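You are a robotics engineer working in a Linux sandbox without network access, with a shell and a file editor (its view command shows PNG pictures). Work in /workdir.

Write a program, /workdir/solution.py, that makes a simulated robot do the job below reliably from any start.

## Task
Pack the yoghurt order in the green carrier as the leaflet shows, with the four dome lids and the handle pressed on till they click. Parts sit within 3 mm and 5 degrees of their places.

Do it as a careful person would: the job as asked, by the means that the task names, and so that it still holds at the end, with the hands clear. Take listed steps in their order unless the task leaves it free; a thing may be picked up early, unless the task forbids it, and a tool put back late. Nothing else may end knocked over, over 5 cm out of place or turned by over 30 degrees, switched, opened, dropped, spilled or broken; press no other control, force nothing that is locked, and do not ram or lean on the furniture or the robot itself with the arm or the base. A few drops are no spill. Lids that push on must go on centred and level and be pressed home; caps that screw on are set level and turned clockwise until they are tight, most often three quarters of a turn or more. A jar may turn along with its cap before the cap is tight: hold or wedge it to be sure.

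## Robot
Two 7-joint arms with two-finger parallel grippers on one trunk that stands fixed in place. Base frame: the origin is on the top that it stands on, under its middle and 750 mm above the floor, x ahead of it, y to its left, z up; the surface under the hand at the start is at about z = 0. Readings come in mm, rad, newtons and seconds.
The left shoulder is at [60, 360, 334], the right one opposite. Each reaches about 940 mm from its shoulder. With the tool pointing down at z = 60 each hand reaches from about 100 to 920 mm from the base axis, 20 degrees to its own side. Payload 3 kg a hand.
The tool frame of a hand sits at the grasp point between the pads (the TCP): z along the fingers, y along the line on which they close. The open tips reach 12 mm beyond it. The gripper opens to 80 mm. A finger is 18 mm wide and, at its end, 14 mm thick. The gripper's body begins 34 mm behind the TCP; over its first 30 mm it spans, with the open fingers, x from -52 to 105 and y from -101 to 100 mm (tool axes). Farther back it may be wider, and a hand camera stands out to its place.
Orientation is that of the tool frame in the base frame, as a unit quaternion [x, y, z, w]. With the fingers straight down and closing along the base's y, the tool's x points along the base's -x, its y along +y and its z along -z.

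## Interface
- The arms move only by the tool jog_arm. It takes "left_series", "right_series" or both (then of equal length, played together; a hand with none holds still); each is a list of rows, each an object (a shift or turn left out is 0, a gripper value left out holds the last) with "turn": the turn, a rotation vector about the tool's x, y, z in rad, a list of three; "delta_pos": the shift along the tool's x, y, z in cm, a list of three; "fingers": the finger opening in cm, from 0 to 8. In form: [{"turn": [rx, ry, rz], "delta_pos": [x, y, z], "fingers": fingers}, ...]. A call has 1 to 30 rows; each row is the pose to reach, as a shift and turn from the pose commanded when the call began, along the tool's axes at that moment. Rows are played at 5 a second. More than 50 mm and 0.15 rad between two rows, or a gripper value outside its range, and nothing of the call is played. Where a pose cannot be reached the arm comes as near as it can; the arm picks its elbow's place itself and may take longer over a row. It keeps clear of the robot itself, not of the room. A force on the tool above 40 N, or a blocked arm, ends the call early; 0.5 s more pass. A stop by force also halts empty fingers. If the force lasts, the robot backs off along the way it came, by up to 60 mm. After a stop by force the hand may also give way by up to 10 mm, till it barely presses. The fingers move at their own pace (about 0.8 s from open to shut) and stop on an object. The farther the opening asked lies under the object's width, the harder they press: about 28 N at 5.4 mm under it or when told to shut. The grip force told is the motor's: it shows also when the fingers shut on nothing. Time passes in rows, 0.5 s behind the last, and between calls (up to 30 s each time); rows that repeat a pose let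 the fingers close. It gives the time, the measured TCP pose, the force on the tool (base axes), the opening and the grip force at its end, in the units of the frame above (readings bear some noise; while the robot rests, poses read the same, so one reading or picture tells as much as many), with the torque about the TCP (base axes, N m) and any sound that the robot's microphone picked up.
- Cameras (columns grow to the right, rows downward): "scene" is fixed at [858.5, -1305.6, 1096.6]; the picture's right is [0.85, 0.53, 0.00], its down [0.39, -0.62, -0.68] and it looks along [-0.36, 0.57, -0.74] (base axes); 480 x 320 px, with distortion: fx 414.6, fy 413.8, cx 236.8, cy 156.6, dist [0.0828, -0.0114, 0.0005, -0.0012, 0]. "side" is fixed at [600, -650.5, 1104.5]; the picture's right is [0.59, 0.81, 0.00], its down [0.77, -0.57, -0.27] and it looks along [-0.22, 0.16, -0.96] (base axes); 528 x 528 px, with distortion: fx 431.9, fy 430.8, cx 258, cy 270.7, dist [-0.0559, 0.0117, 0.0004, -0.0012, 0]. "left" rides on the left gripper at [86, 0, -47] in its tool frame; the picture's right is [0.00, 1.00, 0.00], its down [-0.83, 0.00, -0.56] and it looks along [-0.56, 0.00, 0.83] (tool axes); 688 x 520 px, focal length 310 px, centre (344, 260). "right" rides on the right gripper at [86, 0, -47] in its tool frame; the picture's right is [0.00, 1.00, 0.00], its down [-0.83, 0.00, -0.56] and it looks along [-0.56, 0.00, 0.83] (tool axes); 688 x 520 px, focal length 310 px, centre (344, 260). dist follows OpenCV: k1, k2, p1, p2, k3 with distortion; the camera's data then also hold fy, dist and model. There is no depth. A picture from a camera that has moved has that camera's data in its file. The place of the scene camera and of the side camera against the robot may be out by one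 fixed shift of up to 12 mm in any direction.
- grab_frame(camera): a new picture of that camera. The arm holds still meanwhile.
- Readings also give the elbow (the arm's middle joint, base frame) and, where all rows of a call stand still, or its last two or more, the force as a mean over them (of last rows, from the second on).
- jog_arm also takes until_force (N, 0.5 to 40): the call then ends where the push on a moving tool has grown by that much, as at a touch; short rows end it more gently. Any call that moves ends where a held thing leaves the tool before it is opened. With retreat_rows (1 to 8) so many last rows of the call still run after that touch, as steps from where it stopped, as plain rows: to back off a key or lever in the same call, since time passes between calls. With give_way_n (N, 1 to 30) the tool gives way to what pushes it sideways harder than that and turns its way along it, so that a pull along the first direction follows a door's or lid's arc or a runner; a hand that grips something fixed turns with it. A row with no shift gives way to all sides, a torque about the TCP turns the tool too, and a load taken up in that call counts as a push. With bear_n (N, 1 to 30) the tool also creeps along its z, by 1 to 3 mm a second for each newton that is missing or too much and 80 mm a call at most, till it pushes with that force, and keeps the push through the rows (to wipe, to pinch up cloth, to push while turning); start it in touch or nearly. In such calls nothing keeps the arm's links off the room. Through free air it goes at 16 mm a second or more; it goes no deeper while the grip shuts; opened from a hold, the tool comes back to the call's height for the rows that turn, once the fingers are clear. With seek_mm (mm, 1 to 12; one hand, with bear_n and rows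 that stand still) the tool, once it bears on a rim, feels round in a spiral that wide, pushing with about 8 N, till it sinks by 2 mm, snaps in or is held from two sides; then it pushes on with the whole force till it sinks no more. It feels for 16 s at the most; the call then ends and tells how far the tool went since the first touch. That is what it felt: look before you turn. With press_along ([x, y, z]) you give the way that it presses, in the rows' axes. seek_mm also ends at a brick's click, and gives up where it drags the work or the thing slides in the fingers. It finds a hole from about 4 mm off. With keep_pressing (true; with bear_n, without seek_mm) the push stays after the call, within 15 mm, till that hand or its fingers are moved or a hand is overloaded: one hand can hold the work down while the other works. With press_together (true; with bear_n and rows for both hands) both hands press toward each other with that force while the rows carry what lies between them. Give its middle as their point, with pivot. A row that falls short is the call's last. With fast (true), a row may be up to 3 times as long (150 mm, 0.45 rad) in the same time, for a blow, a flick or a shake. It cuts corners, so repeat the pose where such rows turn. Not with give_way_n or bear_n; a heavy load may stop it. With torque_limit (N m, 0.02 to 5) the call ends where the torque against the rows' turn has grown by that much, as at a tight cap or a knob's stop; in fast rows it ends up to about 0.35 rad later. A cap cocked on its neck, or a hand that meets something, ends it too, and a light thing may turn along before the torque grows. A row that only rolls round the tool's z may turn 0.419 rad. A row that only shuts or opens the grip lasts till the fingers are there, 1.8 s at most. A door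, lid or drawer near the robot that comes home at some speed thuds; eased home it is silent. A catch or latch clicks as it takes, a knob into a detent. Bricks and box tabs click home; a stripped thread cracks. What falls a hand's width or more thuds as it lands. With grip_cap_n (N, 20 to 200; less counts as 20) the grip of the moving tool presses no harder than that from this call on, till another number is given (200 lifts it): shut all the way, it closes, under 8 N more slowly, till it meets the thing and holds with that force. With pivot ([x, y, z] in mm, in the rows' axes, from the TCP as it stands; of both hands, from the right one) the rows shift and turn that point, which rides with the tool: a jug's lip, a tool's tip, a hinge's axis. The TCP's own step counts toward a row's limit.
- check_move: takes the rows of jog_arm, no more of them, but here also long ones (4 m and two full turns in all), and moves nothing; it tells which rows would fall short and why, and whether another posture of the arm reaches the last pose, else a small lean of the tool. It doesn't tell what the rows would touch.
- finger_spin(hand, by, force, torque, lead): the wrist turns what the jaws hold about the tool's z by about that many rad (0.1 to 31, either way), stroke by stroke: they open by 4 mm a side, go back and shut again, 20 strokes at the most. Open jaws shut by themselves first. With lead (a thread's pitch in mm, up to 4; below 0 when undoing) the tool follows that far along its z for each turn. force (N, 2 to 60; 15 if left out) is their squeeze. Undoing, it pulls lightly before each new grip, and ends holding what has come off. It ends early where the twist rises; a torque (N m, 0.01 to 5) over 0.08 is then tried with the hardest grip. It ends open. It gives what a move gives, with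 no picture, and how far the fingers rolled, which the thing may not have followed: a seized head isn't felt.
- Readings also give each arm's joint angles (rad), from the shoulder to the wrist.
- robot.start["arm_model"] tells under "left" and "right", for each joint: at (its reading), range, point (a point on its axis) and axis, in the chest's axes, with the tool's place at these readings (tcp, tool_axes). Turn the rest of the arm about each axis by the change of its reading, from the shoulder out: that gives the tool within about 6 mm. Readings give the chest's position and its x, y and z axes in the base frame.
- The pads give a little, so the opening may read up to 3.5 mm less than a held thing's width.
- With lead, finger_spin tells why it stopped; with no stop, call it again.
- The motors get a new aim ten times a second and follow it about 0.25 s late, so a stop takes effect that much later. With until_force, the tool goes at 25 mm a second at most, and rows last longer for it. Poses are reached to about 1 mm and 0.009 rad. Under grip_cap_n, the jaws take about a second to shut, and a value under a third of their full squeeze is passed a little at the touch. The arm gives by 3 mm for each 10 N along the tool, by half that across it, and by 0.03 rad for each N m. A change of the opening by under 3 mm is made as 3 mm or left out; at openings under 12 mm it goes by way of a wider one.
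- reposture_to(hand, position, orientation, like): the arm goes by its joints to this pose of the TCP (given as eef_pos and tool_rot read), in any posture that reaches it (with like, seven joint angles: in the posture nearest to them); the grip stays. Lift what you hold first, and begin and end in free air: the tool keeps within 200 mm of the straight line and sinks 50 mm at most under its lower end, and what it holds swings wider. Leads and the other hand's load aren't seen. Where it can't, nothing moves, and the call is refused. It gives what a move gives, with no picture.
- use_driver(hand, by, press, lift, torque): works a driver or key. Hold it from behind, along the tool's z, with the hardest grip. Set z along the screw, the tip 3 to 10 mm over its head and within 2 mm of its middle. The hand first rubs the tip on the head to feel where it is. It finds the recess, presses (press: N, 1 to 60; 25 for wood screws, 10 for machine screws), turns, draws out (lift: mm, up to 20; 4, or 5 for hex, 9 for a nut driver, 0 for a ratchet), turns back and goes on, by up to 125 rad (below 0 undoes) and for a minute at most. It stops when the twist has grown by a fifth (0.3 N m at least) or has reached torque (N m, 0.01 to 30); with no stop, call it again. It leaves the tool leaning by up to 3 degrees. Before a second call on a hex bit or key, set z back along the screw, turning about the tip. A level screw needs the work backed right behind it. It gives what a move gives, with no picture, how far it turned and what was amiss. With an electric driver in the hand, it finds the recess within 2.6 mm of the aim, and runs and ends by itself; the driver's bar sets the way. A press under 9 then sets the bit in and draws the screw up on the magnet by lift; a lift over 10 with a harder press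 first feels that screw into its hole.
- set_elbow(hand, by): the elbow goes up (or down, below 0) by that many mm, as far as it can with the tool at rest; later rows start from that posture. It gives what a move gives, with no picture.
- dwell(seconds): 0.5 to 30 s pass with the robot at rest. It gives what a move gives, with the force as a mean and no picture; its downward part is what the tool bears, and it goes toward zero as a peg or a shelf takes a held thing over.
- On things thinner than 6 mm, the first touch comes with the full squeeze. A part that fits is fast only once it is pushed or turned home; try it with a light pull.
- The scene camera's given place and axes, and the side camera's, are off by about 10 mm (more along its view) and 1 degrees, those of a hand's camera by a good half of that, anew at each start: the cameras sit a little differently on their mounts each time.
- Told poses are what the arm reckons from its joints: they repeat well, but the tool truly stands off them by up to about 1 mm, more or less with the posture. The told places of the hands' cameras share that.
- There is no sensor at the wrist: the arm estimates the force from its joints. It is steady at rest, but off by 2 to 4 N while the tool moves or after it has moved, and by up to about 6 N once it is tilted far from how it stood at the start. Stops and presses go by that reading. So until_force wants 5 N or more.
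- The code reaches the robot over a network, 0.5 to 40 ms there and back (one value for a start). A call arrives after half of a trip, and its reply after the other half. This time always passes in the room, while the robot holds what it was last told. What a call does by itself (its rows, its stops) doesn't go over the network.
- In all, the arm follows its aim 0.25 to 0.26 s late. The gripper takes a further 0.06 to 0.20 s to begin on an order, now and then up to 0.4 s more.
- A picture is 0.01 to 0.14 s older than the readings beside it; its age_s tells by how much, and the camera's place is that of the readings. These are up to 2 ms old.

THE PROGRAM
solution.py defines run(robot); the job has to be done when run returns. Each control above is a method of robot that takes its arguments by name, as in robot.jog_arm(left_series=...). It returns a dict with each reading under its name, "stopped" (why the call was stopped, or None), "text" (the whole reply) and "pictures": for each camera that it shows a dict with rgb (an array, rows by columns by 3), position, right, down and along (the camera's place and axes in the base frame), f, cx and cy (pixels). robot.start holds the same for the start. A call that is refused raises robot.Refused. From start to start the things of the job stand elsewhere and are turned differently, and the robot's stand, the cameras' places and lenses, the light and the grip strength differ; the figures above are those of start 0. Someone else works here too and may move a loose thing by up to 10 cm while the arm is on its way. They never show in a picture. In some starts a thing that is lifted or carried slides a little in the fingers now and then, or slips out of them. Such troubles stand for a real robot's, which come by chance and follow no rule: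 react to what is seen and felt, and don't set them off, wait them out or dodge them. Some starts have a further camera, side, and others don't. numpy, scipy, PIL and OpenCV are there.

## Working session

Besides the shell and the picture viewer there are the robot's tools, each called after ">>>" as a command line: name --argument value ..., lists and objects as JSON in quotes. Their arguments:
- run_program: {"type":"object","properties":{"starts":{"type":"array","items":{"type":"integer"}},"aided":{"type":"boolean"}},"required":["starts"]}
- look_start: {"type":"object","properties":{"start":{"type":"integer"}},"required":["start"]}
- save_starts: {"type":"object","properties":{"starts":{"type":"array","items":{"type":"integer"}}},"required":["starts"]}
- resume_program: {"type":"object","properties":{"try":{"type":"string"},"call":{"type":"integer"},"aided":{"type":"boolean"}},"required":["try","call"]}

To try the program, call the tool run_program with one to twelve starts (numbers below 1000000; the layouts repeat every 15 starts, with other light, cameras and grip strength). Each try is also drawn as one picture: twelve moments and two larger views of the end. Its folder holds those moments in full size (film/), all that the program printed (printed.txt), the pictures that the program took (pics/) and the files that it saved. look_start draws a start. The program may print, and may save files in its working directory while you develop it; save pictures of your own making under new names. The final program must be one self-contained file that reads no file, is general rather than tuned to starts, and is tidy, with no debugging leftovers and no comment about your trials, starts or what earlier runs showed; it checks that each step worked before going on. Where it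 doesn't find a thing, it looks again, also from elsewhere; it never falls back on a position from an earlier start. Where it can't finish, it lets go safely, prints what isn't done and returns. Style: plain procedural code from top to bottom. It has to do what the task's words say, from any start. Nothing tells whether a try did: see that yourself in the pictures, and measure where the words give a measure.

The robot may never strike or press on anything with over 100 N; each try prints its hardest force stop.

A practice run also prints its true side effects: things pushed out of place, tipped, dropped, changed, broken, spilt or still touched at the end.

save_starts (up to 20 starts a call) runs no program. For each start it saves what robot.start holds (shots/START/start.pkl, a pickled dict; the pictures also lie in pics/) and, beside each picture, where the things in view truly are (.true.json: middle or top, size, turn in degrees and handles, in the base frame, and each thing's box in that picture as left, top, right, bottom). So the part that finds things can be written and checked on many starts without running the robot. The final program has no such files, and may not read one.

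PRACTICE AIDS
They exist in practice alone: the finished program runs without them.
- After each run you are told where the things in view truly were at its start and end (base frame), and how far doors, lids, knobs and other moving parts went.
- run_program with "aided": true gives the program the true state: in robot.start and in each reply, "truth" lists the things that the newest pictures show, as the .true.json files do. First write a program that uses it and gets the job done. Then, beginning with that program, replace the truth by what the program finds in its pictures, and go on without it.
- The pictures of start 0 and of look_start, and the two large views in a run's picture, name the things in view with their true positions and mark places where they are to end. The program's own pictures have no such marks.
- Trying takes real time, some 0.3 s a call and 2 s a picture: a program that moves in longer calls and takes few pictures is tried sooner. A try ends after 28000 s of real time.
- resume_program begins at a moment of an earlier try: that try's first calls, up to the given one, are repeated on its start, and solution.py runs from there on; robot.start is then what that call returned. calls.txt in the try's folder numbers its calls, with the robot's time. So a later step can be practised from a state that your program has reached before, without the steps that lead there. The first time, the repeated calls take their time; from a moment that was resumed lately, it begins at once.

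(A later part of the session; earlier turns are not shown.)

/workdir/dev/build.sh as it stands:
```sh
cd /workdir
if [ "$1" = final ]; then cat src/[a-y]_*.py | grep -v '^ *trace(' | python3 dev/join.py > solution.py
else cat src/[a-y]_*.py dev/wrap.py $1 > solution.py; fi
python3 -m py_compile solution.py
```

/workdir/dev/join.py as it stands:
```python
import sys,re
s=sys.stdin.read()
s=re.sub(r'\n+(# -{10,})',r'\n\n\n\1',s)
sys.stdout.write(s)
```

View /workdir/pics/m101.png

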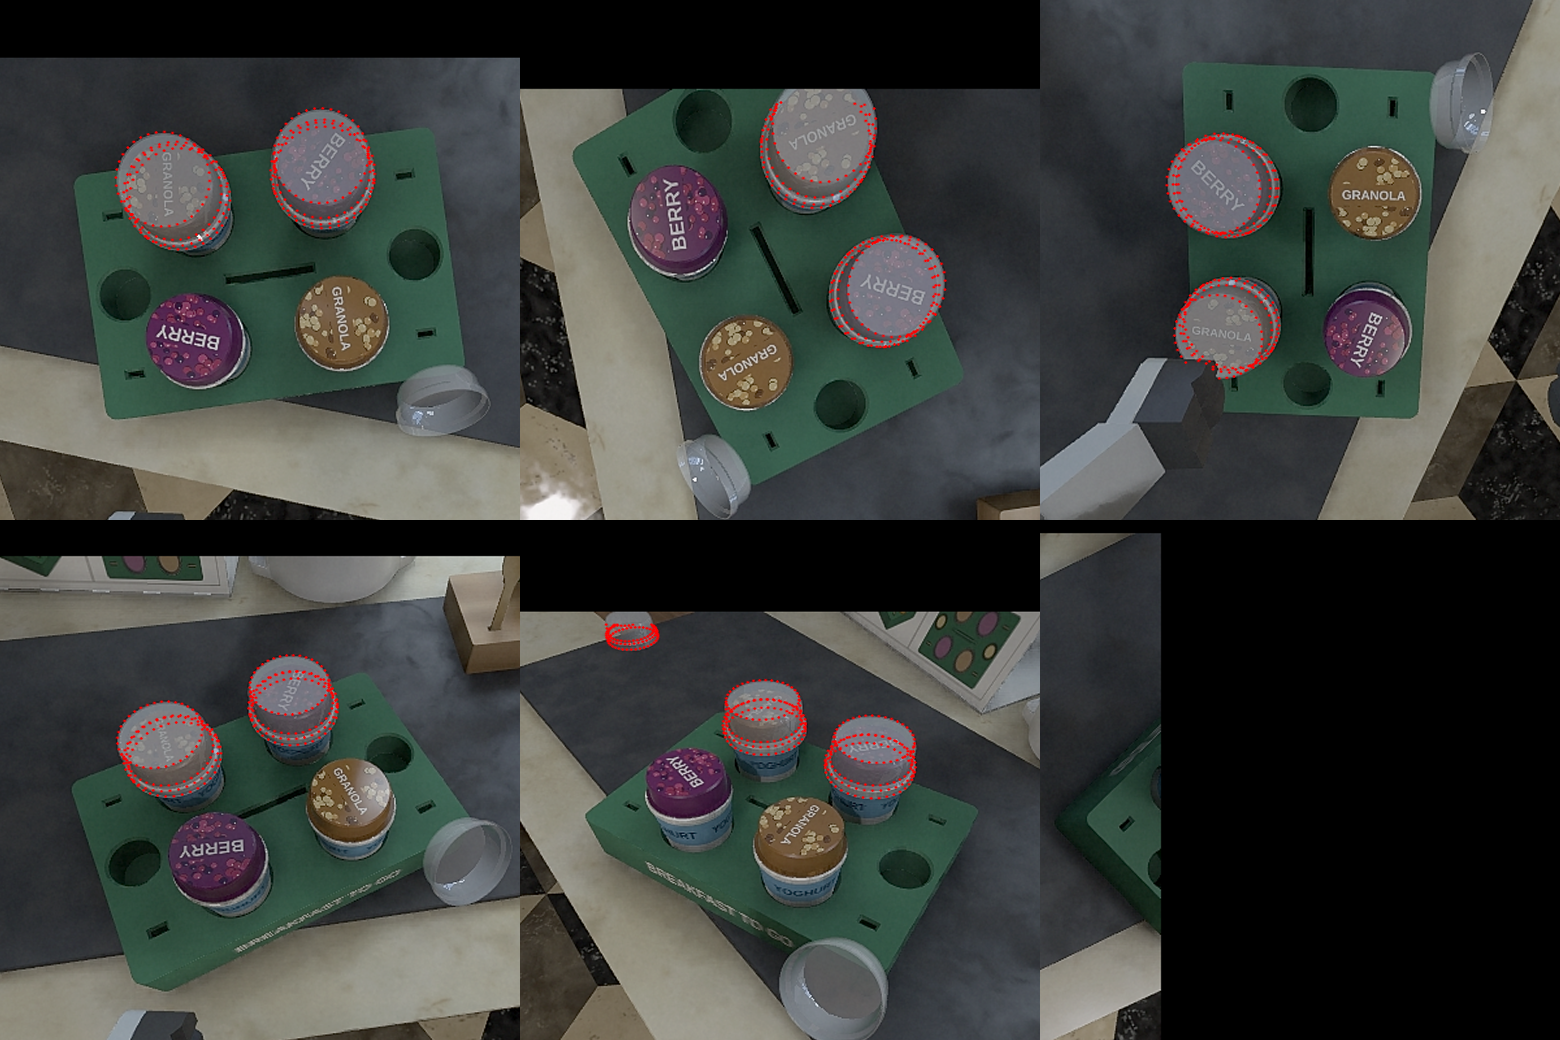

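```bash
cd /workdir && sh dev/build.sh final && python3 dev/lint.py | grep -v shadows; awk 'length>120{print FILENAME": "FNR}' solution.py; wc -l solution.py; grep -n "trace\|truth\|open(\|pickle" solution.py; cp solution.py dev/final_c.py; rm -rf /tmp/src_c; cp -r src /tmp/src_c; cp -r src dev/src_c; cat dev/t90.py
```

```text
unused top ['run']
long []
words []
no doc ['run']
1980 lines 'd: " + ", ".join(left) if left else "The order is packed.")\n'
1979 solution.py
# like t80, with the carrier's pose refined (within its rounding) from the pots and jars in it
import numpy as np,sys
SEATS=np.array([(45*i,45*j) for i in(1,-1) for j in(1,-1)]+[(101,0),(-101,0)]+[(101*i,55*j) for i in(1,-1) for j in(1,-1)],float)
M=lambda a:np.array([[np.cos(a),np.sin(a)],[-np.sin(a),np.cos(a)]])
for l in sys.stdin:
    v=[float(x) for x in l.split()];n=v[0];o=np.array(v[1:3]);a=np.radians(v[3]);P=np.array(v[4:]).reshape(-1,2)
    k=[0,3,6,9,12,13];Q=(P[k]-o)@M(a).T;N=SEATS[np.linalg.norm(Q[:,None]-SEATS,axis=2).argmin(1)]
    a+=np.clip((N[:,0]*(Q-N)[:,1]-N[:,1]*(Q-N)[:,0]).sum()/(N*N).sum(),-.0087,.0087);o=o+np.clip((P[k]-N@M(a)).mean(0)-o,-.5,.5)
    Q=(P-o)@M(a).T;D=np.linalg.norm(Q[:,None]-SEATS,axis=2);e=D.min(1)
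    print(int(n),'worst %.1f'%e.max(),'part',e.argmax(),'seats',len(set(D.argmin(1))),'flavours',all(Q[[4,10]].prod(1)>0) and all(Q[[1,7]].prod(1)<0))
```

>>> run_program --starts '[9227,11003,12019,13037,14051,15077,16091,17107,18120,19141,20162,21183]'

```text
start 9227: the program ran to its end; ended at 809 s after 464 calls; force stops 0; side effects: none; picture: runs/043_start9227/film.png
truly, at the start (base frame, mm): pot carrier middle [363.0, -426.0, 25.0], turned 160.0 degrees; yoghurt pot middle [145.0, -615.0, 25.0], turned -79.0 degrees; granola tub middle [343.0, -197.0, 19.0], turned 76.0 degrees; birch spoon middle [266.0, -212.0, 62.0], turned 93.0 degrees; yoghurt pot middle [241.0, -811.0, 38.0], turned -28.0 degrees; berry tub middle [504.0, -236.0, 19.0], turned 112.0 degrees; birch spoon middle [263.0, -162.0, 62.0], turned 93.0 degrees; yoghurt pot middle [356.0, -637.0, 38.0], turned 111.0 degrees; granola tub middle [517.0, -28.0, 16.0], turned 166.0 degrees; birch spoon middle [261.0, -112.0, 62.0], turned 93.0 degrees; yoghurt pot middle [363.0, -735.0, 38.0], turned 173.0 degrees; berry tub middle [355.0, -94.0, 19.0], turned -119.0 degrees; birch spoon middle [258.0, -62.0, 62.0], turned 93.0 degrees; honey portion middle [351.0, -1.0, 31.0], turned -79.0 degrees; honey portion middle [429.0, -199.0, 31.0], turned 39.0 degrees; dome lid middle [472.0, -617.0, 20.0], turned 93.0 degrees
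truly, at the end (base frame, mm): pot carrier middle [363.0, -427.0, 25.0], turned 160.0 degrees; yoghurt pot middle [422.0, -400.0, 42.0], turned 4.0 degrees; granola tub middle [390.0, -485.0, 75.0], turned 77.0 degrees; birch spoon middle [287.0, -341.0, 64.0], turned 160.0 degrees; yoghurt pot middle [336.0, -370.0, 42.0], turned 38.0 degrees; berry tub middle [305.0, -454.0, 75.0], turned 80.0 degrees; birch spoon middle [477.0, -411.0, 64.0], turned 160.0 degrees; yoghurt pot middle [390.0, -485.0, 42.0], turned 132.0 degrees; granola tub middle [336.0, -370.0, 75.0], turned 120.0 degrees; birch spoon middle [439.0, -512.0, 64.0], turned -20.0 degrees; yoghurt pot middle [305.0, -453.0, 42.0], turned 172.0 degrees; berry tub middle [422.0, -401.0, 75.0], turned -167.0 degrees; birch spoon middle [249.0, -444.0, 64.0], turned -20.0 degrees; honey portion middle [269.0, -393.0, 43.0], turned -157.0 degrees; honey portion middle [458.0, -463.0, 43.0], turned 9.0 degrees; dome lid middle [336.0, -370.0, 80.0], turned 132.0 degrees
The honey has slipped out of the fingers.
The order is packed.

start 11003: the program ran to its end; ended at 732 s after 425 calls; force stops 0; side effects: none; picture: runs/043_start11003/film.png
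truly, at the start (base frame, mm): pot carrier middle [308.0, -452.0, 25.0], turned 90.0 degrees; yoghurt pot middle [175.0, -676.0, 38.0], turned -43.0 degrees; granola tub middle [500.0, -165.0, 19.0], turned 173.0 degrees; yoghurt pot middle [250.0, -880.0, 38.0], turned -115.0 degrees; berry tub middle [507.0, -395.0, 18.0], turned 138.0 degrees; birch spoon middle [257.0, -187.0, 62.0], turned 90.0 degrees; yoghurt pot middle [367.0, -625.0, 38.0], turned -179.0 degrees; granola tub middle [372.0, -272.0, 19.0], turned -114.0 degrees; birch spoon middle [257.0, -137.0, 62.0], turned 90.0 degrees; yoghurt pot middle [302.0, -790.0, 38.0], turned -7.0 degrees; berry tub middle [332.0, -54.0, 19.0], turned -142.0 degrees; birch spoon middle [257.0, -87.0, 62.0], turned 90.0 degrees; honey portion middle [467.0, -58.0, 31.0], turned 73.0 degrees; honey portion middle [483.0, -317.0, 31.0], turned -159.0 degrees; dome lid middle [443.0, -744.0, 20.0], turned 46.0 degrees; dome lid middle [461.0, -534.0, 20.0], turned -131.0 degrees
truly, at the end (base frame, mm): pot carrier middle [310.0, -453.0, 25.0], turned 90.0 degrees; yoghurt pot middle [355.0, -499.0, 42.0], turned -3.0 degrees; granola tub middle [265.0, -497.0, 75.0], turned 127.0 degrees; birch spoon middle [364.0, -554.0, 64.0], turned 90.0 degrees; yoghurt pot middle [265.0, -498.0, 42.0], turned -78.0 degrees; berry tub middle [355.0, -499.0, 75.0], turned 120.0 degrees; birch spoon middle [365.0, -351.0, 64.0], turned 90.0 degrees; yoghurt pot middle [355.0, -409.0, 42.0], turned -137.0 degrees; granola tub middle [354.0, -409.0, 75.0], turned -149.0 degrees; birch spoon middle [255.0, -352.0, 64.0], turned 90.0 degrees; yoghurt pot middle [266.0, -408.0, 42.0], turned -8.0 degrees; berry tub middle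 [266.0, -408.0, 75.0], turned 163.0 degrees; birch spoon middle [255.0, -554.0, 64.0], turned 91.0 degrees; honey portion middle [310.0, -554.0, 43.0], turned -40.0 degrees; honey portion middle [310.0, -352.0, 43.0], turned -161.0 degrees; dome lid middle [265.0, -498.0, 80.0], turned 66.0 degrees
The order is packed.

start 12019: the program ran to its end; ended at 829 s after 468 calls; force stops 0; side effects: none; picture: runs/043_start12019/film.png
truly, at the start (base frame, mm): pot carrier middle [323.0, -461.0, 25.0], turned 90.0 degrees; yoghurt pot middle [127.0, -837.0, 25.0], turned -81.0 degrees; granola tub middle [482.0, -520.0, 19.0], turned -93.0 degrees; birch spoon middle [275.0, -246.0, 62.0], turned 90.0 degrees; yoghurt pot middle [273.0, -910.0, 35.0], turned -176.0 degrees; berry tub middle [480.0, -376.0, 19.0], turned 123.0 degrees; birch spoon middle [275.0, -196.0, 62.0], turned 90.0 degrees; yoghurt pot middle [361.0, -652.0, 38.0], turned 87.0 degrees; granola tub middle [468.0, -52.0, 19.0], turned -143.0 degrees; birch spoon middle [275.0, -146.0, 62.0], turned 90.0 degrees; yoghurt pot middle [354.0, -740.0, 38.0], turned -62.0 degrees; berry tub middle [475.0, -245.0, 19.0], turned -21.0 degrees; birch spoon middle [276.0, -96.0, 62.0], turned 90.0 degrees; honey portion middle [350.0, -54.0, 31.0], turned 110.0 degrees; honey portion middle [384.0, -288.0, 31.0], turned 113.0 degrees; dome lid middle [524.0, -667.0, 18.0], turned 70.0 degrees
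truly, at the end (base frame, mm): pot carrier middle [323.0, -460.0, 25.0], turned 90.0 degrees; yoghurt pot middle [367.0, -505.0, 42.0], turned -109.0 degrees; granola tub middle [276.0, -504.0, 75.0], turned -96.0 degrees; birch spoon middle [267.0, -359.0, 64.0], turned 90.0 degrees; yoghurt pot middle [278.0, -414.0, 42.0], turned 170.0 degrees; berry tub middle [367.0, -505.0, 75.0], turned 109.0 degrees; birch spoon middle [377.0, -360.0, 64.0], turned 90.0 degrees; yoghurt pot middle [368.0, -416.0, 42.0], turned 110.0 degrees; granola tub middle [368.0, -416.0, 75.0], turned 166.0 degrees; birch spoon middle [376.0, -561.0, 64.0], turned 89.0 degrees; yoghurt pot middle [277.0, -504.0, 42.0], turned -40.0 degrees; berry tub middle [278.0, -414.0, 75.0], turned -51.0 degrees; birch spoon middle [266.0, -560.0, 64.0], turned -90.0 degrees; honey portion middle [321.0, -561.0, 43.0], turned -29.0 degrees; honey portion middle [323.0, -359.0, 43.0], turned 100.0 degrees; dome lid middle [277.0, -504.0, 80.0], turned 78.0 degrees
The order is packed.

start 13037: the program ran to its end; ended at 770 s after 444 calls; force stops 0; side effects: none; picture: runs/043_start13037/film.png
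truly, at the start (base frame, mm): pot carrier middle [363.0, -426.0, 25.0], turned 160.0 degrees; yoghurt pot middle [145.0, -615.0, 25.0], turned -79.0 degrees; granola tub middle [343.0, -197.0, 19.0], turned 76.0 degrees; birch spoon middle [266.0, -212.0, 62.0], turned 93.0 degrees; yoghurt pot middle [241.0, -811.0, 38.0], turned -28.0 degrees; berry tub middle [504.0, -236.0, 19.0], turned 112.0 degrees; birch spoon middle [263.0, -162.0, 62.0], turned 93.0 degrees; yoghurt pot middle [356.0, -637.0, 38.0], turned 111.0 degrees; granola tub middle [517.0, -28.0, 16.0], turned 166.0 degrees; birch spoon middle [261.0, -112.0, 62.0], turned 93.0 degrees; yoghurt pot middle [363.0, -735.0, 38.0], turned 173.0 degrees; berry tub middle [355.0, -94.0, 19.0], turned -119.0 degrees; birch spoon middle [258.0, -62.0, 62.0], turned 93.0 degrees; honey portion middle [351.0, -1.0, 31.0], turned -79.0 degrees; honey portion middle [429.0, -199.0, 31.0], turned 39.0 degrees; dome lid middle [472.0, -617.0, 20.0], turned 93.0 degrees
truly, at the end (base frame, mm): pot carrier middle [364.0, -425.0, 25.0], turned 160.0 degrees; yoghurt pot middle [422.0, -398.0, 42.0], turned -9.0 degrees; granola tub middle [390.0, -482.0, 75.0], turned 20.0 degrees; birch spoon middle [288.0, -341.0, 64.0], turned 160.0 degrees; yoghurt pot middle [338.0, -368.0, 42.0], turned 29.0 degrees; berry tub middle [307.0, -451.0, 75.0], turned 79.0 degrees; birch spoon middle [477.0, -409.0, 64.0], turned -19.0 degrees; yoghurt pot middle [390.0, -482.0, 42.0], turned 127.0 degrees; granola tub middle [338.0, -367.0, 75.0], turned 128.0 degrees; birch spoon middle [441.0, -512.0, 64.0], turned -20.0 degrees; yoghurt pot middle [307.0, -452.0, 42.0], turned 164.0 degrees; berry tub middle [423.0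, -398.0, 75.0], turned -173.0 degrees; birch spoon middle [251.0, -442.0, 64.0], turned -20.0 degrees; honey portion middle [459.0, -460.0, 43.0], turned -165.0 degrees; honey portion middle [270.0, -391.0, 43.0], turned -5.0 degrees; dome lid middle [338.0, -368.0, 80.0], turned 119.0 degrees
The order is packed.

start 14051: the program ran to its end; ended at 704 s after 414 calls; force stops 0; side effects: none; picture: runs/043_start14051/film.png
truly, at the start (base frame, mm): pot carrier middle [362.0, -483.0, 25.0], turned 90.0 degrees; yoghurt pot middle [219.0, -460.0, 38.0], turned 24.0 degrees; granola tub middle [413.0, -283.0, 19.0], turned 90.0 degrees; birch spoon middle [314.0, -267.0, 62.0], turned 90.0 degrees; yoghurt pot middle [248.0, -743.0, 38.0], turned -138.0 degrees; berry tub middle [516.0, -351.0, 19.0], turned -35.0 degrees; birch spoon middle [314.0, -217.0, 62.0], turned 90.0 degrees; yoghurt pot middle [363.0, -668.0, 38.0], turned -170.0 degrees; granola tub middle [425.0, -185.0, 19.0], turned 43.0 degrees; birch spoon middle [314.0, -167.0, 62.0], turned 90.0 degrees; yoghurt pot middle [570.0, -723.0, 35.0], turned -27.0 degrees; berry tub middle [506.0, -192.0, 19.0], turned 90.0 degrees; birch spoon middle [315.0, -117.0, 62.0], turned 90.0 degrees; honey portion middle [388.0, -89.0, 31.0], turned -143.0 degrees; honey portion middle [534.0, -127.0, 31.0], turned 68.0 degrees; dome lid middle [546.0, -521.0, 20.0], turned -9.0 degrees
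truly, at the end (base frame, mm): pot carrier middle [361.0, -482.0, 25.0], turned 90.0 degrees; yoghurt pot middle [406.0, -527.0, 42.0], turned 31.0 degrees; granola tub middle [316.0, -526.0, 75.0], turned 42.0 degrees; birch spoon middle [307.0, -381.0, 64.0], turned 90.0 degrees; yoghurt pot middle [316.0, -526.0, 42.0], turned -115.0 degrees; berry tub middle [317.0, -437.0, 75.0], turned -56.0 degrees; birch spoon middle [414.0, -584.0, 64.0], turned 89.0 degrees; yoghurt pot middle [406.0, -437.0, 42.0], turned -138.0 degrees; granola tub middle [406.0, -437.0, 75.0], turned 7.0 degrees; birch spoon middle [417.0, -381.0, 64.0], turned 91.0 degrees; yoghurt pot middle [317.0, -437.0, 42.0], turned -71.0 degrees; berry tub middle [405.0, -527.0, 75.0], turned 39.0 degrees; birch spoon middle [306.0, -583.0, 64.0], turned -91.0 degrees; honey portion middle [362.0, -381.0, 43.0], turned -100.0 degrees; honey portion middle [361.0, -584.0, 43.0], turned -69.0 degrees; dome lid middle [316.0, -526.0, 80.0], turned -21.0 degrees
The order is packed.

start 15077: the program ran to its end; ended at 749 s after 444 calls; force stops 0; side effects: none; picture: runs/043_start15077/film.png
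truly, at the start (base frame, mm): pot carrier middle [363.0, -426.0, 25.0], turned 160.0 degrees; yoghurt pot middle [145.0, -615.0, 25.0], turned -79.0 degrees; granola tub middle [343.0, -197.0, 19.0], turned 76.0 degrees; birch spoon middle [266.0, -212.0, 62.0], turned 93.0 degrees; yoghurt pot middle [241.0, -811.0, 38.0], turned -28.0 degrees; berry tub middle [504.0, -236.0, 19.0], turned 112.0 degrees; birch spoon middle [263.0, -162.0, 62.0], turned 93.0 degrees; yoghurt pot middle [356.0, -637.0, 38.0], turned 111.0 degrees; granola tub middle [517.0, -28.0, 16.0], turned 166.0 degrees; birch spoon middle [261.0, -112.0, 62.0], turned 93.0 degrees; yoghurt pot middle [363.0, -735.0, 38.0], turned 173.0 degrees; berry tub middle [355.0, -94.0, 19.0], turned -119.0 degrees; birch spoon middle [258.0, -62.0, 62.0], turned 93.0 degrees; honey portion middle [351.0, -1.0, 31.0], turned -79.0 degrees; honey portion middle [429.0, -199.0, 31.0], turned 39.0 degrees; dome lid middle [472.0, -617.0, 20.0], turned 93.0 degrees
truly, at the end (base frame, mm): pot carrier middle [362.0, -426.0, 25.0], turned 160.0 degrees; yoghurt pot middle [420.0, -398.0, 42.0], turned -7.0 degrees; granola tub middle [390.0, -483.0, 75.0], turned 17.0 degrees; birch spoon middle [286.0, -340.0, 64.0], turned 160.0 degrees; yoghurt pot middle [335.0, -368.0, 42.0], turned 29.0 degrees; berry tub middle [304.0, -452.0, 75.0], turned 91.0 degrees; birch spoon middle [475.0, -408.0, 64.0], turned 160.0 degrees; yoghurt pot middle [390.0, -483.0, 42.0], turned 122.0 degrees; granola tub middle [335.0, -367.0, 75.0], turned 119.0 degrees; birch spoon middle [439.0, -512.0, 64.0], turned -20.0 degrees; yoghurt pot middle [304.0, -452.0, 42.0], turned 165.0 degrees; berry tub middle [420.0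, -398.0, 75.0], turned -170.0 degrees; birch spoon middle [248.0, -444.0, 64.0], turned -20.0 degrees; honey portion middle [458.0, -460.0, 43.0], turned -161.0 degrees; honey portion middle [268.0, -392.0, 43.0], turned -6.0 degrees; dome lid middle [390.0, -483.0, 80.0], turned 99.0 degrees
The order is packed.

start 16091: the program ran to its end; ended at 714 s after 420 calls; force stops 0; side effects: none; picture: runs/043_start16091/film.png
truly, at the start (base frame, mm): pot carrier middle [362.0, -483.0, 25.0], turned 90.0 degrees; yoghurt pot middle [219.0, -460.0, 38.0], turned 24.0 degrees; granola tub middle [413.0, -283.0, 19.0], turned 90.0 degrees; birch spoon middle [314.0, -267.0, 62.0], turned 90.0 degrees; yoghurt pot middle [248.0, -743.0, 38.0], turned -138.0 degrees; berry tub middle [516.0, -351.0, 19.0], turned -35.0 degrees; birch spoon middle [314.0, -217.0, 62.0], turned 90.0 degrees; yoghurt pot middle [363.0, -668.0, 38.0], turned -170.0 degrees; granola tub middle [425.0, -185.0, 19.0], turned 43.0 degrees; birch spoon middle [314.0, -167.0, 62.0], turned 90.0 degrees; yoghurt pot middle [570.0, -723.0, 35.0], turned -27.0 degrees; berry tub middle [506.0, -192.0, 19.0], turned 90.0 degrees; birch spoon middle [315.0, -117.0, 62.0], turned 90.0 degrees; honey portion middle [388.0, -89.0, 31.0], turned -143.0 degrees; honey portion middle [534.0, -127.0, 31.0], turned 68.0 degrees; dome lid middle [546.0, -521.0, 20.0], turned -9.0 degrees
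truly, at the end (base frame, mm): pot carrier middle [362.0, -481.0, 25.0], turned 90.0 degrees; yoghurt pot middle [407.0, -526.0, 42.0], turned 36.0 degrees; granola tub middle [407.0, -435.0, 75.0], turned 51.0 degrees; birch spoon middle [416.0, -582.0, 64.0], turned 89.0 degrees; yoghurt pot middle [316.0, -525.0, 42.0], turned -104.0 degrees; berry tub middle [317.0, -435.0, 75.0], turned -74.0 degrees; birch spoon middle [419.0, -380.0, 64.0], turned 90.0 degrees; yoghurt pot middle [407.0, -436.0, 42.0], turned -150.0 degrees; granola tub middle [315.0, -525.0, 75.0], turned 3.0 degrees; birch spoon middle [307.0, -581.0, 64.0], turned 90.0 degrees; yoghurt pot middle [317.0, -435.0, 42.0], turned -73.0 degrees; berry tub middle [408.0, -525.0, 75.0], turned 36.0 degrees; birch spoon middle [308.0, -379.0, 64.0], turned 90.0 degrees; honey portion middle [363.0, -380.0, 43.0], turned 170.0 degrees; honey portion middle [361.0, -581.0, 43.0], turned -48.0 degrees; dome lid middle [316.0, -525.0, 80.0], turned 2.0 degrees
The order is packed.

start 17107: the program ran to its end; ended at 687 s after 404 calls; force stops 0; side effects: none; picture: runs/043_start17107/film.png
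truly, at the start (base frame, mm): pot carrier middle [360.0, -453.0, 25.0], turned 92.0 degrees; yoghurt pot middle [231.0, -620.0, 38.0], turned -75.0 degrees; granola tub middle [421.0, -36.0, 19.0], turned 67.0 degrees; birch spoon middle [303.0, -240.0, 62.0], turned 92.0 degrees; yoghurt pot middle [317.0, -795.0, 38.0], turned -98.0 degrees; berry tub middle [524.0, -281.0, 19.0], turned -55.0 degrees; birch spoon middle [302.0, -190.0, 62.0], turned 92.0 degrees; yoghurt pot middle [359.0, -684.0, 38.0], turned -5.0 degrees; granola tub middle [454.0, -129.0, 19.0], turned 89.0 degrees; birch spoon middle [300.0, -140.0, 62.0], turned 92.0 degrees; yoghurt pot middle [509.0, -527.0, 38.0], turned -12.0 degrees; berry tub middle [498.0, -413.0, 19.0], turned -103.0 degrees; birch spoon middle [299.0, -90.0, 62.0], turned 92.0 degrees; honey portion middle [585.0, -122.0, 17.0], turned 93.0 degrees; honey portion middle [512.0, -41.0, 31.0], turned -162.0 degrees; dome lid middle [527.0, -634.0, 20.0], turned -167.0 degrees
truly, at the end (base frame, mm): pot carrier middle [360.0, -451.0, 25.0], turned 92.0 degrees; yoghurt pot middle [407.0, -495.0, 42.0], turned -69.0 degrees; granola tub middle [315.0, -497.0, 75.0], turned -2.0 degrees; birch spoon middle [301.0, -352.0, 64.0], turned 92.0 degrees; yoghurt pot middle [316.0, -497.0, 42.0], turned -62.0 degrees; berry tub middle [407.0, -494.0, 75.0], turned -85.0 degrees; birch spoon middle [418.0, -550.0, 64.0], turned 92.0 degrees; yoghurt pot middle [404.0, -404.0, 42.0], turned 41.0 degrees; granola tub middle [404.0, -404.0, 75.0], turned 48.0 degrees; birch spoon middle [412.0, -349.0, 64.0], turned 91.0 degrees; yoghurt pot middle [314.0, -407.0, 42.0], turned -12.0 degrees; berry tub middle [314.0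, -407.0, 75.0], turned -93.0 degrees; birch spoon middle [309.0, -553.0, 64.0], turned -88.0 degrees; honey portion middle [363.0, -551.0, 43.0], turned -94.0 degrees; honey portion middle [358.0, -350.0, 43.0], turned 172.0 degrees; dome lid middle [404.0, -404.0, 80.0], turned -151.0 degrees
The order is packed.

start 18120: the program ran to its end; ended at 698 s after 415 calls; force stops 0; side effects: none; picture: runs/043_start18120/film.png
truly, at the start (base frame, mm): pot carrier middle [363.0, -453.0, 25.0], turned 180.0 degrees; yoghurt pot middle [239.0, -776.0, 38.0], turned -170.0 degrees; granola tub middle [582.0, -78.0, 16.0], turned 133.0 degrees; birch spoon middle [320.0, -285.0, 62.0], turned 90.0 degrees; yoghurt pot middle [251.0, -619.0, 38.0], turned -94.0 degrees; berry tub middle [549.0, -423.0, 19.0], turned 169.0 degrees; birch spoon middle [320.0, -235.0, 62.0], turned 90.0 degrees; yoghurt pot middle [361.0, -673.0, 38.0], turned 96.0 degrees; granola tub middle [421.0, -271.0, 19.0], turned -105.0 degrees; birch spoon middle [320.0, -185.0, 62.0], turned 90.0 degrees; yoghurt pot middle [404.0, -824.0, 38.0], turned -175.0 degrees; berry tub middle [528.0, -175.0, 19.0], turned -81.0 degrees; birch spoon middle [320.0, -135.0, 62.0], turned 90.0 degrees; honey portion middle [454.0, -119.0, 31.0], turned -180.0 degrees; honey portion middle [524.0, -351.0, 31.0], turned -13.0 degrees; dome lid middle [570.0, -689.0, 19.0], turned 67.0 degrees
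truly, at the end (base frame, mm): pot carrier middle [363.0, -452.0, 25.0], turned 180.0 degrees; yoghurt pot middle [409.0, -407.0, 42.0], turned -107.0 degrees; granola tub middle [407.0, -497.0, 75.0], turned 101.0 degrees; birch spoon middle [262.0, -506.0, 64.0], turned 0.0 degrees; yoghurt pot middle [407.0, -497.0, 42.0], turned -65.0 degrees; berry tub middle [319.0, -495.0, 75.0], turned 168.0 degrees; birch spoon middle [464.0, -507.0, 64.0], turned 0.0 degrees; yoghurt pot middle [319.0, -496.0, 42.0], turned 103.0 degrees; granola tub middle [319.0, -406.0, 75.0], turned -136.0 degrees; birch spoon middle [465.0, -399.0, 64.0], turned 180.0 degrees; yoghurt pot middle [319.0, -406.0, 42.0], turned -163.0 degrees; berry tub middle [409.0, -407.0, 75.0], turned -104.0 degrees; birch spoon middle [263.0, -396.0, 64.0], turned 0.0 degrees; honey portion middle [465.0, -452.0, 43.0], turned 141.0 degrees; honey portion middle [263.0, -451.0, 43.0], turned -10.0 degrees; dome lid middle [407.0, -497.0, 80.0], turned 78.0 degrees
The order is packed.

start 19141: the program ran to its end; ended at 845 s after 496 calls; force stops 0; side effects: none; picture: runs/043_start19141/film.png
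truly, at the start (base frame, mm): pot carrier middle [361.0, -510.0, 25.0], turned 94.0 degrees; yoghurt pot middle [132.0, -495.0, 30.0], turned -123.0 degrees; granola tub middle [537.0, -374.0, 19.0], turned -107.0 degrees; birch spoon middle [296.0, -299.0, 62.0], turned 94.0 degrees; yoghurt pot middle [243.0, -794.0, 38.0], turned 176.0 degrees; berry tub middle [378.0, -301.0, 19.0], turned -59.0 degrees; birch spoon middle [292.0, -249.0, 62.0], turned 94.0 degrees; yoghurt pot middle [380.0, -709.0, 38.0], turned 94.0 degrees; granola tub middle [373.0, -57.0, 16.0], turned -172.0 degrees; birch spoon middle [289.0, -199.0, 62.0], turned 94.0 degrees; yoghurt pot middle [386.0, -804.0, 38.0], turned 94.0 degrees; berry tub middle [367.0, -134.0, 19.0], turned -80.0 degrees; birch spoon middle [285.0, -149.0, 62.0], turned 94.0 degrees; honey portion middle [403.0, -213.0, 31.0], turned 135.0 degrees; honey portion middle [499.0, -96.0, 31.0], turned 88.0 degrees; dome lid middle [566.0, -503.0, 18.0], turned 105.0 degrees
truly, at the end (base frame, mm): pot carrier middle [360.0, -509.0, 25.0], turned 94.0 degrees; yoghurt pot middle [409.0, -550.0, 42.0], turned 161.0 degrees; granola tub middle [319.0, -556.0, 75.0], turned -158.0 degrees; birch spoon middle [423.0, -606.0, 64.0], turned 94.0 degrees; yoghurt pot middle [402.0, -460.0, 42.0], turned -125.0 degrees; berry tub middle [409.0, -550.0, 75.0], turned -132.0 degrees; birch spoon middle [408.0, -403.0, 64.0], turned 94.0 degrees; yoghurt pot middle [319.0, -557.0, 42.0], turned 105.0 degrees; granola tub middle [401.0, -460.0, 75.0], turned -171.0 degrees; birch spoon middle [311.0, -613.0, 64.0], turned 94.0 degrees; yoghurt pot middle [312.0, -467.0, 42.0], turned 116.0 degrees; berry tub middle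 [312.0, -466.0, 75.0], turned -123.0 degrees; birch spoon middle [298.0, -412.0, 64.0], turned 95.0 degrees; honey portion middle [353.0, -408.0, 43.0], turned 105.0 degrees; honey portion middle [368.0, -610.0, 43.0], turned -36.0 degrees; dome lid middle [409.0, -550.0, 80.0], turned 96.0 degrees
The berry has slipped out of the fingers.
The handle has slipped out of the fingers.
The order is packed.

start 20162: the program ran to its end; ended at 772 s after 444 calls; force stops 0; side effects: none; picture: runs/043_start20162/film.png
truly, at the start (base frame, mm): pot carrier middle [363.0, -426.0, 25.0], turned 160.0 degrees; yoghurt pot middle [145.0, -615.0, 25.0], turned -79.0 degrees; granola tub middle [343.0, -197.0, 19.0], turned 76.0 degrees; birch spoon middle [266.0, -212.0, 62.0], turned 93.0 degrees; yoghurt pot middle [241.0, -811.0, 38.0], turned -28.0 degrees; berry tub middle [504.0, -236.0, 19.0], turned 112.0 degrees; birch spoon middle [263.0, -162.0, 62.0], turned 93.0 degrees; yoghurt pot middle [356.0, -637.0, 38.0], turned 111.0 degrees; granola tub middle [517.0, -28.0, 16.0], turned 166.0 degrees; birch spoon middle [261.0, -112.0, 62.0], turned 93.0 degrees; yoghurt pot middle [363.0, -735.0, 38.0], turned 173.0 degrees; berry tub middle [355.0, -94.0, 19.0], turned -119.0 degrees; birch spoon middle [258.0, -62.0, 62.0], turned 93.0 degrees; honey portion middle [351.0, -1.0, 31.0], turned -79.0 degrees; honey portion middle [429.0, -199.0, 31.0], turned 39.0 degrees; dome lid middle [472.0, -617.0, 20.0], turned 93.0 degrees
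truly, at the end (base frame, mm): pot carrier middle [363.0, -426.0, 25.0], turned 160.0 degrees; yoghurt pot middle [420.0, -399.0, 42.0], turned -22.0 degrees; granola tub middle [390.0, -483.0, 75.0], turned 33.0 degrees; birch spoon middle [477.0, -410.0, 64.0], turned 160.0 degrees; yoghurt pot middle [337.0, -368.0, 42.0], turned 33.0 degrees; berry tub middle [305.0, -452.0, 75.0], turned 72.0 degrees; birch spoon middle [439.0, -513.0, 64.0], turned -20.0 degrees; yoghurt pot middle [390.0, -483.0, 42.0], turned 124.0 degrees; granola tub middle [336.0, -367.0, 75.0], turned 130.0 degrees; birch spoon middle [286.0, -341.0, 64.0], turned 160.0 degrees; yoghurt pot middle [305.0, -452.0, 42.0], turned 174.0 degrees; berry tub middle [420.0, -398.0, 75.0], turned 153.0 degrees; birch spoon middle [249.0, -443.0, 64.0], turned -20.0 degrees; honey portion middle [457.0, -460.0, 43.0], turned -162.0 degrees; honey portion middle [267.0, -391.0, 43.0], turned 4.0 degrees; dome lid middle [390.0, -483.0, 80.0], turned 98.0 degrees
The order is packed.

start 21183: the program ran to its end; ended at 713 s after 421 calls; force stops 0; side effects: none; picture: runs/043_start21183/film.png
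truly, at the start (base frame, mm): pot carrier middle [316.0, -489.0, 25.0], turned 176.0 degrees; yoghurt pot middle [230.0, -647.0, 38.0], turned 90.0 degrees; granola tub middle [508.0, -351.0, 19.0], turned 178.0 degrees; birch spoon middle [269.0, -232.0, 62.0], turned 90.0 degrees; yoghurt pot middle [196.0, -741.0, 38.0], turned 30.0 degrees; berry tub middle [345.0, -253.0, 19.0], turned 37.0 degrees; birch spoon middle [269.0, -182.0, 62.0], turned 90.0 degrees; yoghurt pot middle [309.0, -631.0, 38.0], turned -80.0 degrees; granola tub middle [332.0, 0.0, 16.0], turned 1.0 degrees; birch spoon middle [268.0, -132.0, 62.0], turned 90.0 degrees; yoghurt pot middle [359.0, -758.0, 38.0], turned -9.0 degrees; berry tub middle [523.0, -120.0, 17.0], turned 34.0 degrees; birch spoon middle [268.0, -82.0, 62.0], turned 90.0 degrees; honey portion middle [341.0, -93.0, 31.0], turned -74.0 degrees; honey portion middle [467.0, 22.0, 17.0], turned -178.0 degrees; dome lid middle [525.0, -534.0, 18.0], turned -67.0 degrees
truly, at the end (base frame, mm): pot carrier middle [316.0, -489.0, 25.0], turned 176.0 degrees; yoghurt pot middle [364.0, -446.0, 42.0], turned 143.0 degrees; granola tub middle [357.0, -536.0, 75.0], turned 148.0 degrees; birch spoon middle [412.0, -552.0, 64.0], turned -4.0 degrees; yoghurt pot middle [358.0, -536.0, 42.0], turned 58.0 degrees; berry tub middle [364.0, -446.0, 75.0], turned -12.0 degrees; birch spoon middle [420.0, -443.0, 64.0], turned -4.0 degrees; yoghurt pot middle [268.0, -529.0, 42.0], turned -77.0 degrees; granola tub middle [275.0, -439.0, 75.0], turned -70.0 degrees; birch spoon middle [211.0, -535.0, 64.0], turned -4.0 degrees; yoghurt pot middle [275.0, -440.0, 42.0], turned 25.0 degrees; berry tub middle [268.0, -529.0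, 75.0], turned -33.0 degrees; birch spoon middle [218.0, -427.0, 64.0], turned -4.0 degrees; honey portion middle [215.0, -481.0, 43.0], turned -116.0 degrees; honey portion middle [416.0, -496.0, 43.0], turned -106.0 degrees; dome lid middle [358.0, -536.0, 80.0], turned -68.0 degrees
The order is packed.
```

```bash
cd /workdir && python3 dev/t90.py <<'E'
9227 363 -427 160 422 -400 390 -485 287 -341 336 -370 305 -454 477 -411 390 -485 336 -370 439 -512 305 -453 422 -401 249 -444 269 -393 458 -463 336 -370
11003 310 -453 90 355 -499 265 -497 364 -554 265 -498 355 -499 365 -351 355 -409 354 -409 255 -352 266 -408 266 -408 255 -554 310 -554 310 -352 265 -498
12019 323 -460 90 367 -505 276 -504 267 -359 278 -414 367 -505 377 -360 368 -416 368 -416 376 -561 277 -504 278 -414 266 -560 321 -561 323 -359 277 -504
13037 364 -425 160 422 -398 390 -482 288 -341 338 -368 307 -451 477 -409 390 -482 338 -367 441 -512 307 -452 423 -398 251 -442 459 -460 270 -391 338 -368
14051 361 -482 90 406 -527 316 -526 307 -381 316 -526 317 -437 414 -584 406 -437 406 -437 417 -381 317 -437 405 -527 306 -583 362 -381 361 -584 316 -526
15077 362 -426 160 420 -398 390 -483 286 -340 335 -368 304 -452 475 -408 390 -483 335 -367 439 -512 304 -452 420 -398 248 -444 458 -460 268 -392 390 -483
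16091 362 -481 90 407 -526 407 -435 416 -582 316 -525 317 -435 419 -380 407 -436 315 -525 307 -581 317 -435 408 -525 308 -379 363 -380 361 -581 316 -525
17107 360 -451 92 407 -495 315 -497 301 -352 316 -497 407 -494 418 -550 404 -404 404 -404 412 -349 314 -407 314 -407 309 -553 363 -551 358 -350 404 -404
18120 363 -452 180 409 -407 407 -497 262 -506 407 -497 319 -495 464 -507 319 -496 319 -406 465 -399 319 -406 409 -407 263 -396 465 -452 263 -451 407 -497
19141 360 -509 94 409 -550 319 -556 423 -606 402 -460 409 -550 408 -403 319 -557 401 -460 311 -613 312 -467 312 -466 298 -412 353 -408 368 -610 409 -550
20162 363 -426 160 420 -399 390 -483 477 -410 337 -368 305 -452 439 -513 390 -483 336 -367 286 -341 305 -452 420 -398 249 -443 457 -460 267 -391 390 -483
21183 316 -489 176 364 -446 357 -536 412 -552 358 -536 364 -446 420 -443 268 -529 275 -439 211 -535 275 -440 268 -529 218 -427 215 -481 416 -496 358 -536
E
cat > dev/ends.py <<'E'
import sys,glob,cv2,numpy as np
ims=[]
for d in sorted(glob.glob('/workdir/runs/%03d_*'%int(sys.argv[1])),key=lambda d:int(d.split('start')[-1])):
    f=sorted(glob.glob(d+'/pics/*right.png'))[-1]
    im=cv2.imread(f);im=(255*(im/255.)**0.8).astype('uint8')
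    im=cv2.resize(im[50:400,150:540],None,fx=1.25,fy=1.25,interpolation=cv2.INTER_CUBIC)
    cv2.putText(im,d.split('start')[-1],(5,25),0,0.8,(0,255,255),2);ims.append(im)
while len(ims)%4: ims.append(ims[0]*0)
cv2.imwrite('/workdir/pics/ends%s.png'%sys.argv[1],np.vstack([np.hstack(ims[i:i+4]) for i in range(0,len(ims),4)]))
E
python3 dev/ends.py 43; for d in runs/043_*; do echo $d $(grep -ci snap $d/calls.txt) $(grep -ci thud $d/calls.txt); done; head -5 runs/043_start9227/calls.txt; ls runs/043_start9227/film
```

```text
9227 worst 1.9 part 8 seats 10 flavours True
11003 worst 1.6 part 5 seats 10 flavours True
12019 worst 1.5 part 5 seats 10 flavours True
13037 worst 2.2 part 2 seats 10 flavours True
14051 worst 1.9 part 5 seats 10 flavours True
15077 worst 1.2 part 4 seats 10 flavours True
16091 worst 1.8 part 10 seats 10 flavours True
17107 worst 1.9 part 2 seats 10 flavours True
18120 worst 1.7 part 8 seats 10 flavours True
19141 worst 2.4 part 8 seats 10 flavours True
20162 worst 2.0 part 8 seats 10 flavours True
21183 worst 2.1 part 5 seats 10 flavours True
runs/043_start11003 0 0
runs/043_start12019 0 0
runs/043_start13037 0 0
runs/043_start14051 0 0
runs/043_start15077 0 0
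runs/043_start16091 0 0
runs/043_start17107 0 0
runs/043_start18120 0 0
runs/043_start19141 0 0
runs/043_start20162 0 0
runs/043_start21183 0 0
runs/043_start9227 0 0
1 0.8 s jog_arm
2 1.5 s jog_arm
3 2.6 s jog_arm
4 5.1 s jog_arm
5 6.3 s reposture_to
00_0s.png
01_23s.png
02_84s.png
03_110s.png
04_151s.png
05_194s.png
06_258s.png
07_322s.png
08_410s.png
09_506s.png
10_690s.png
11_809s.png
```

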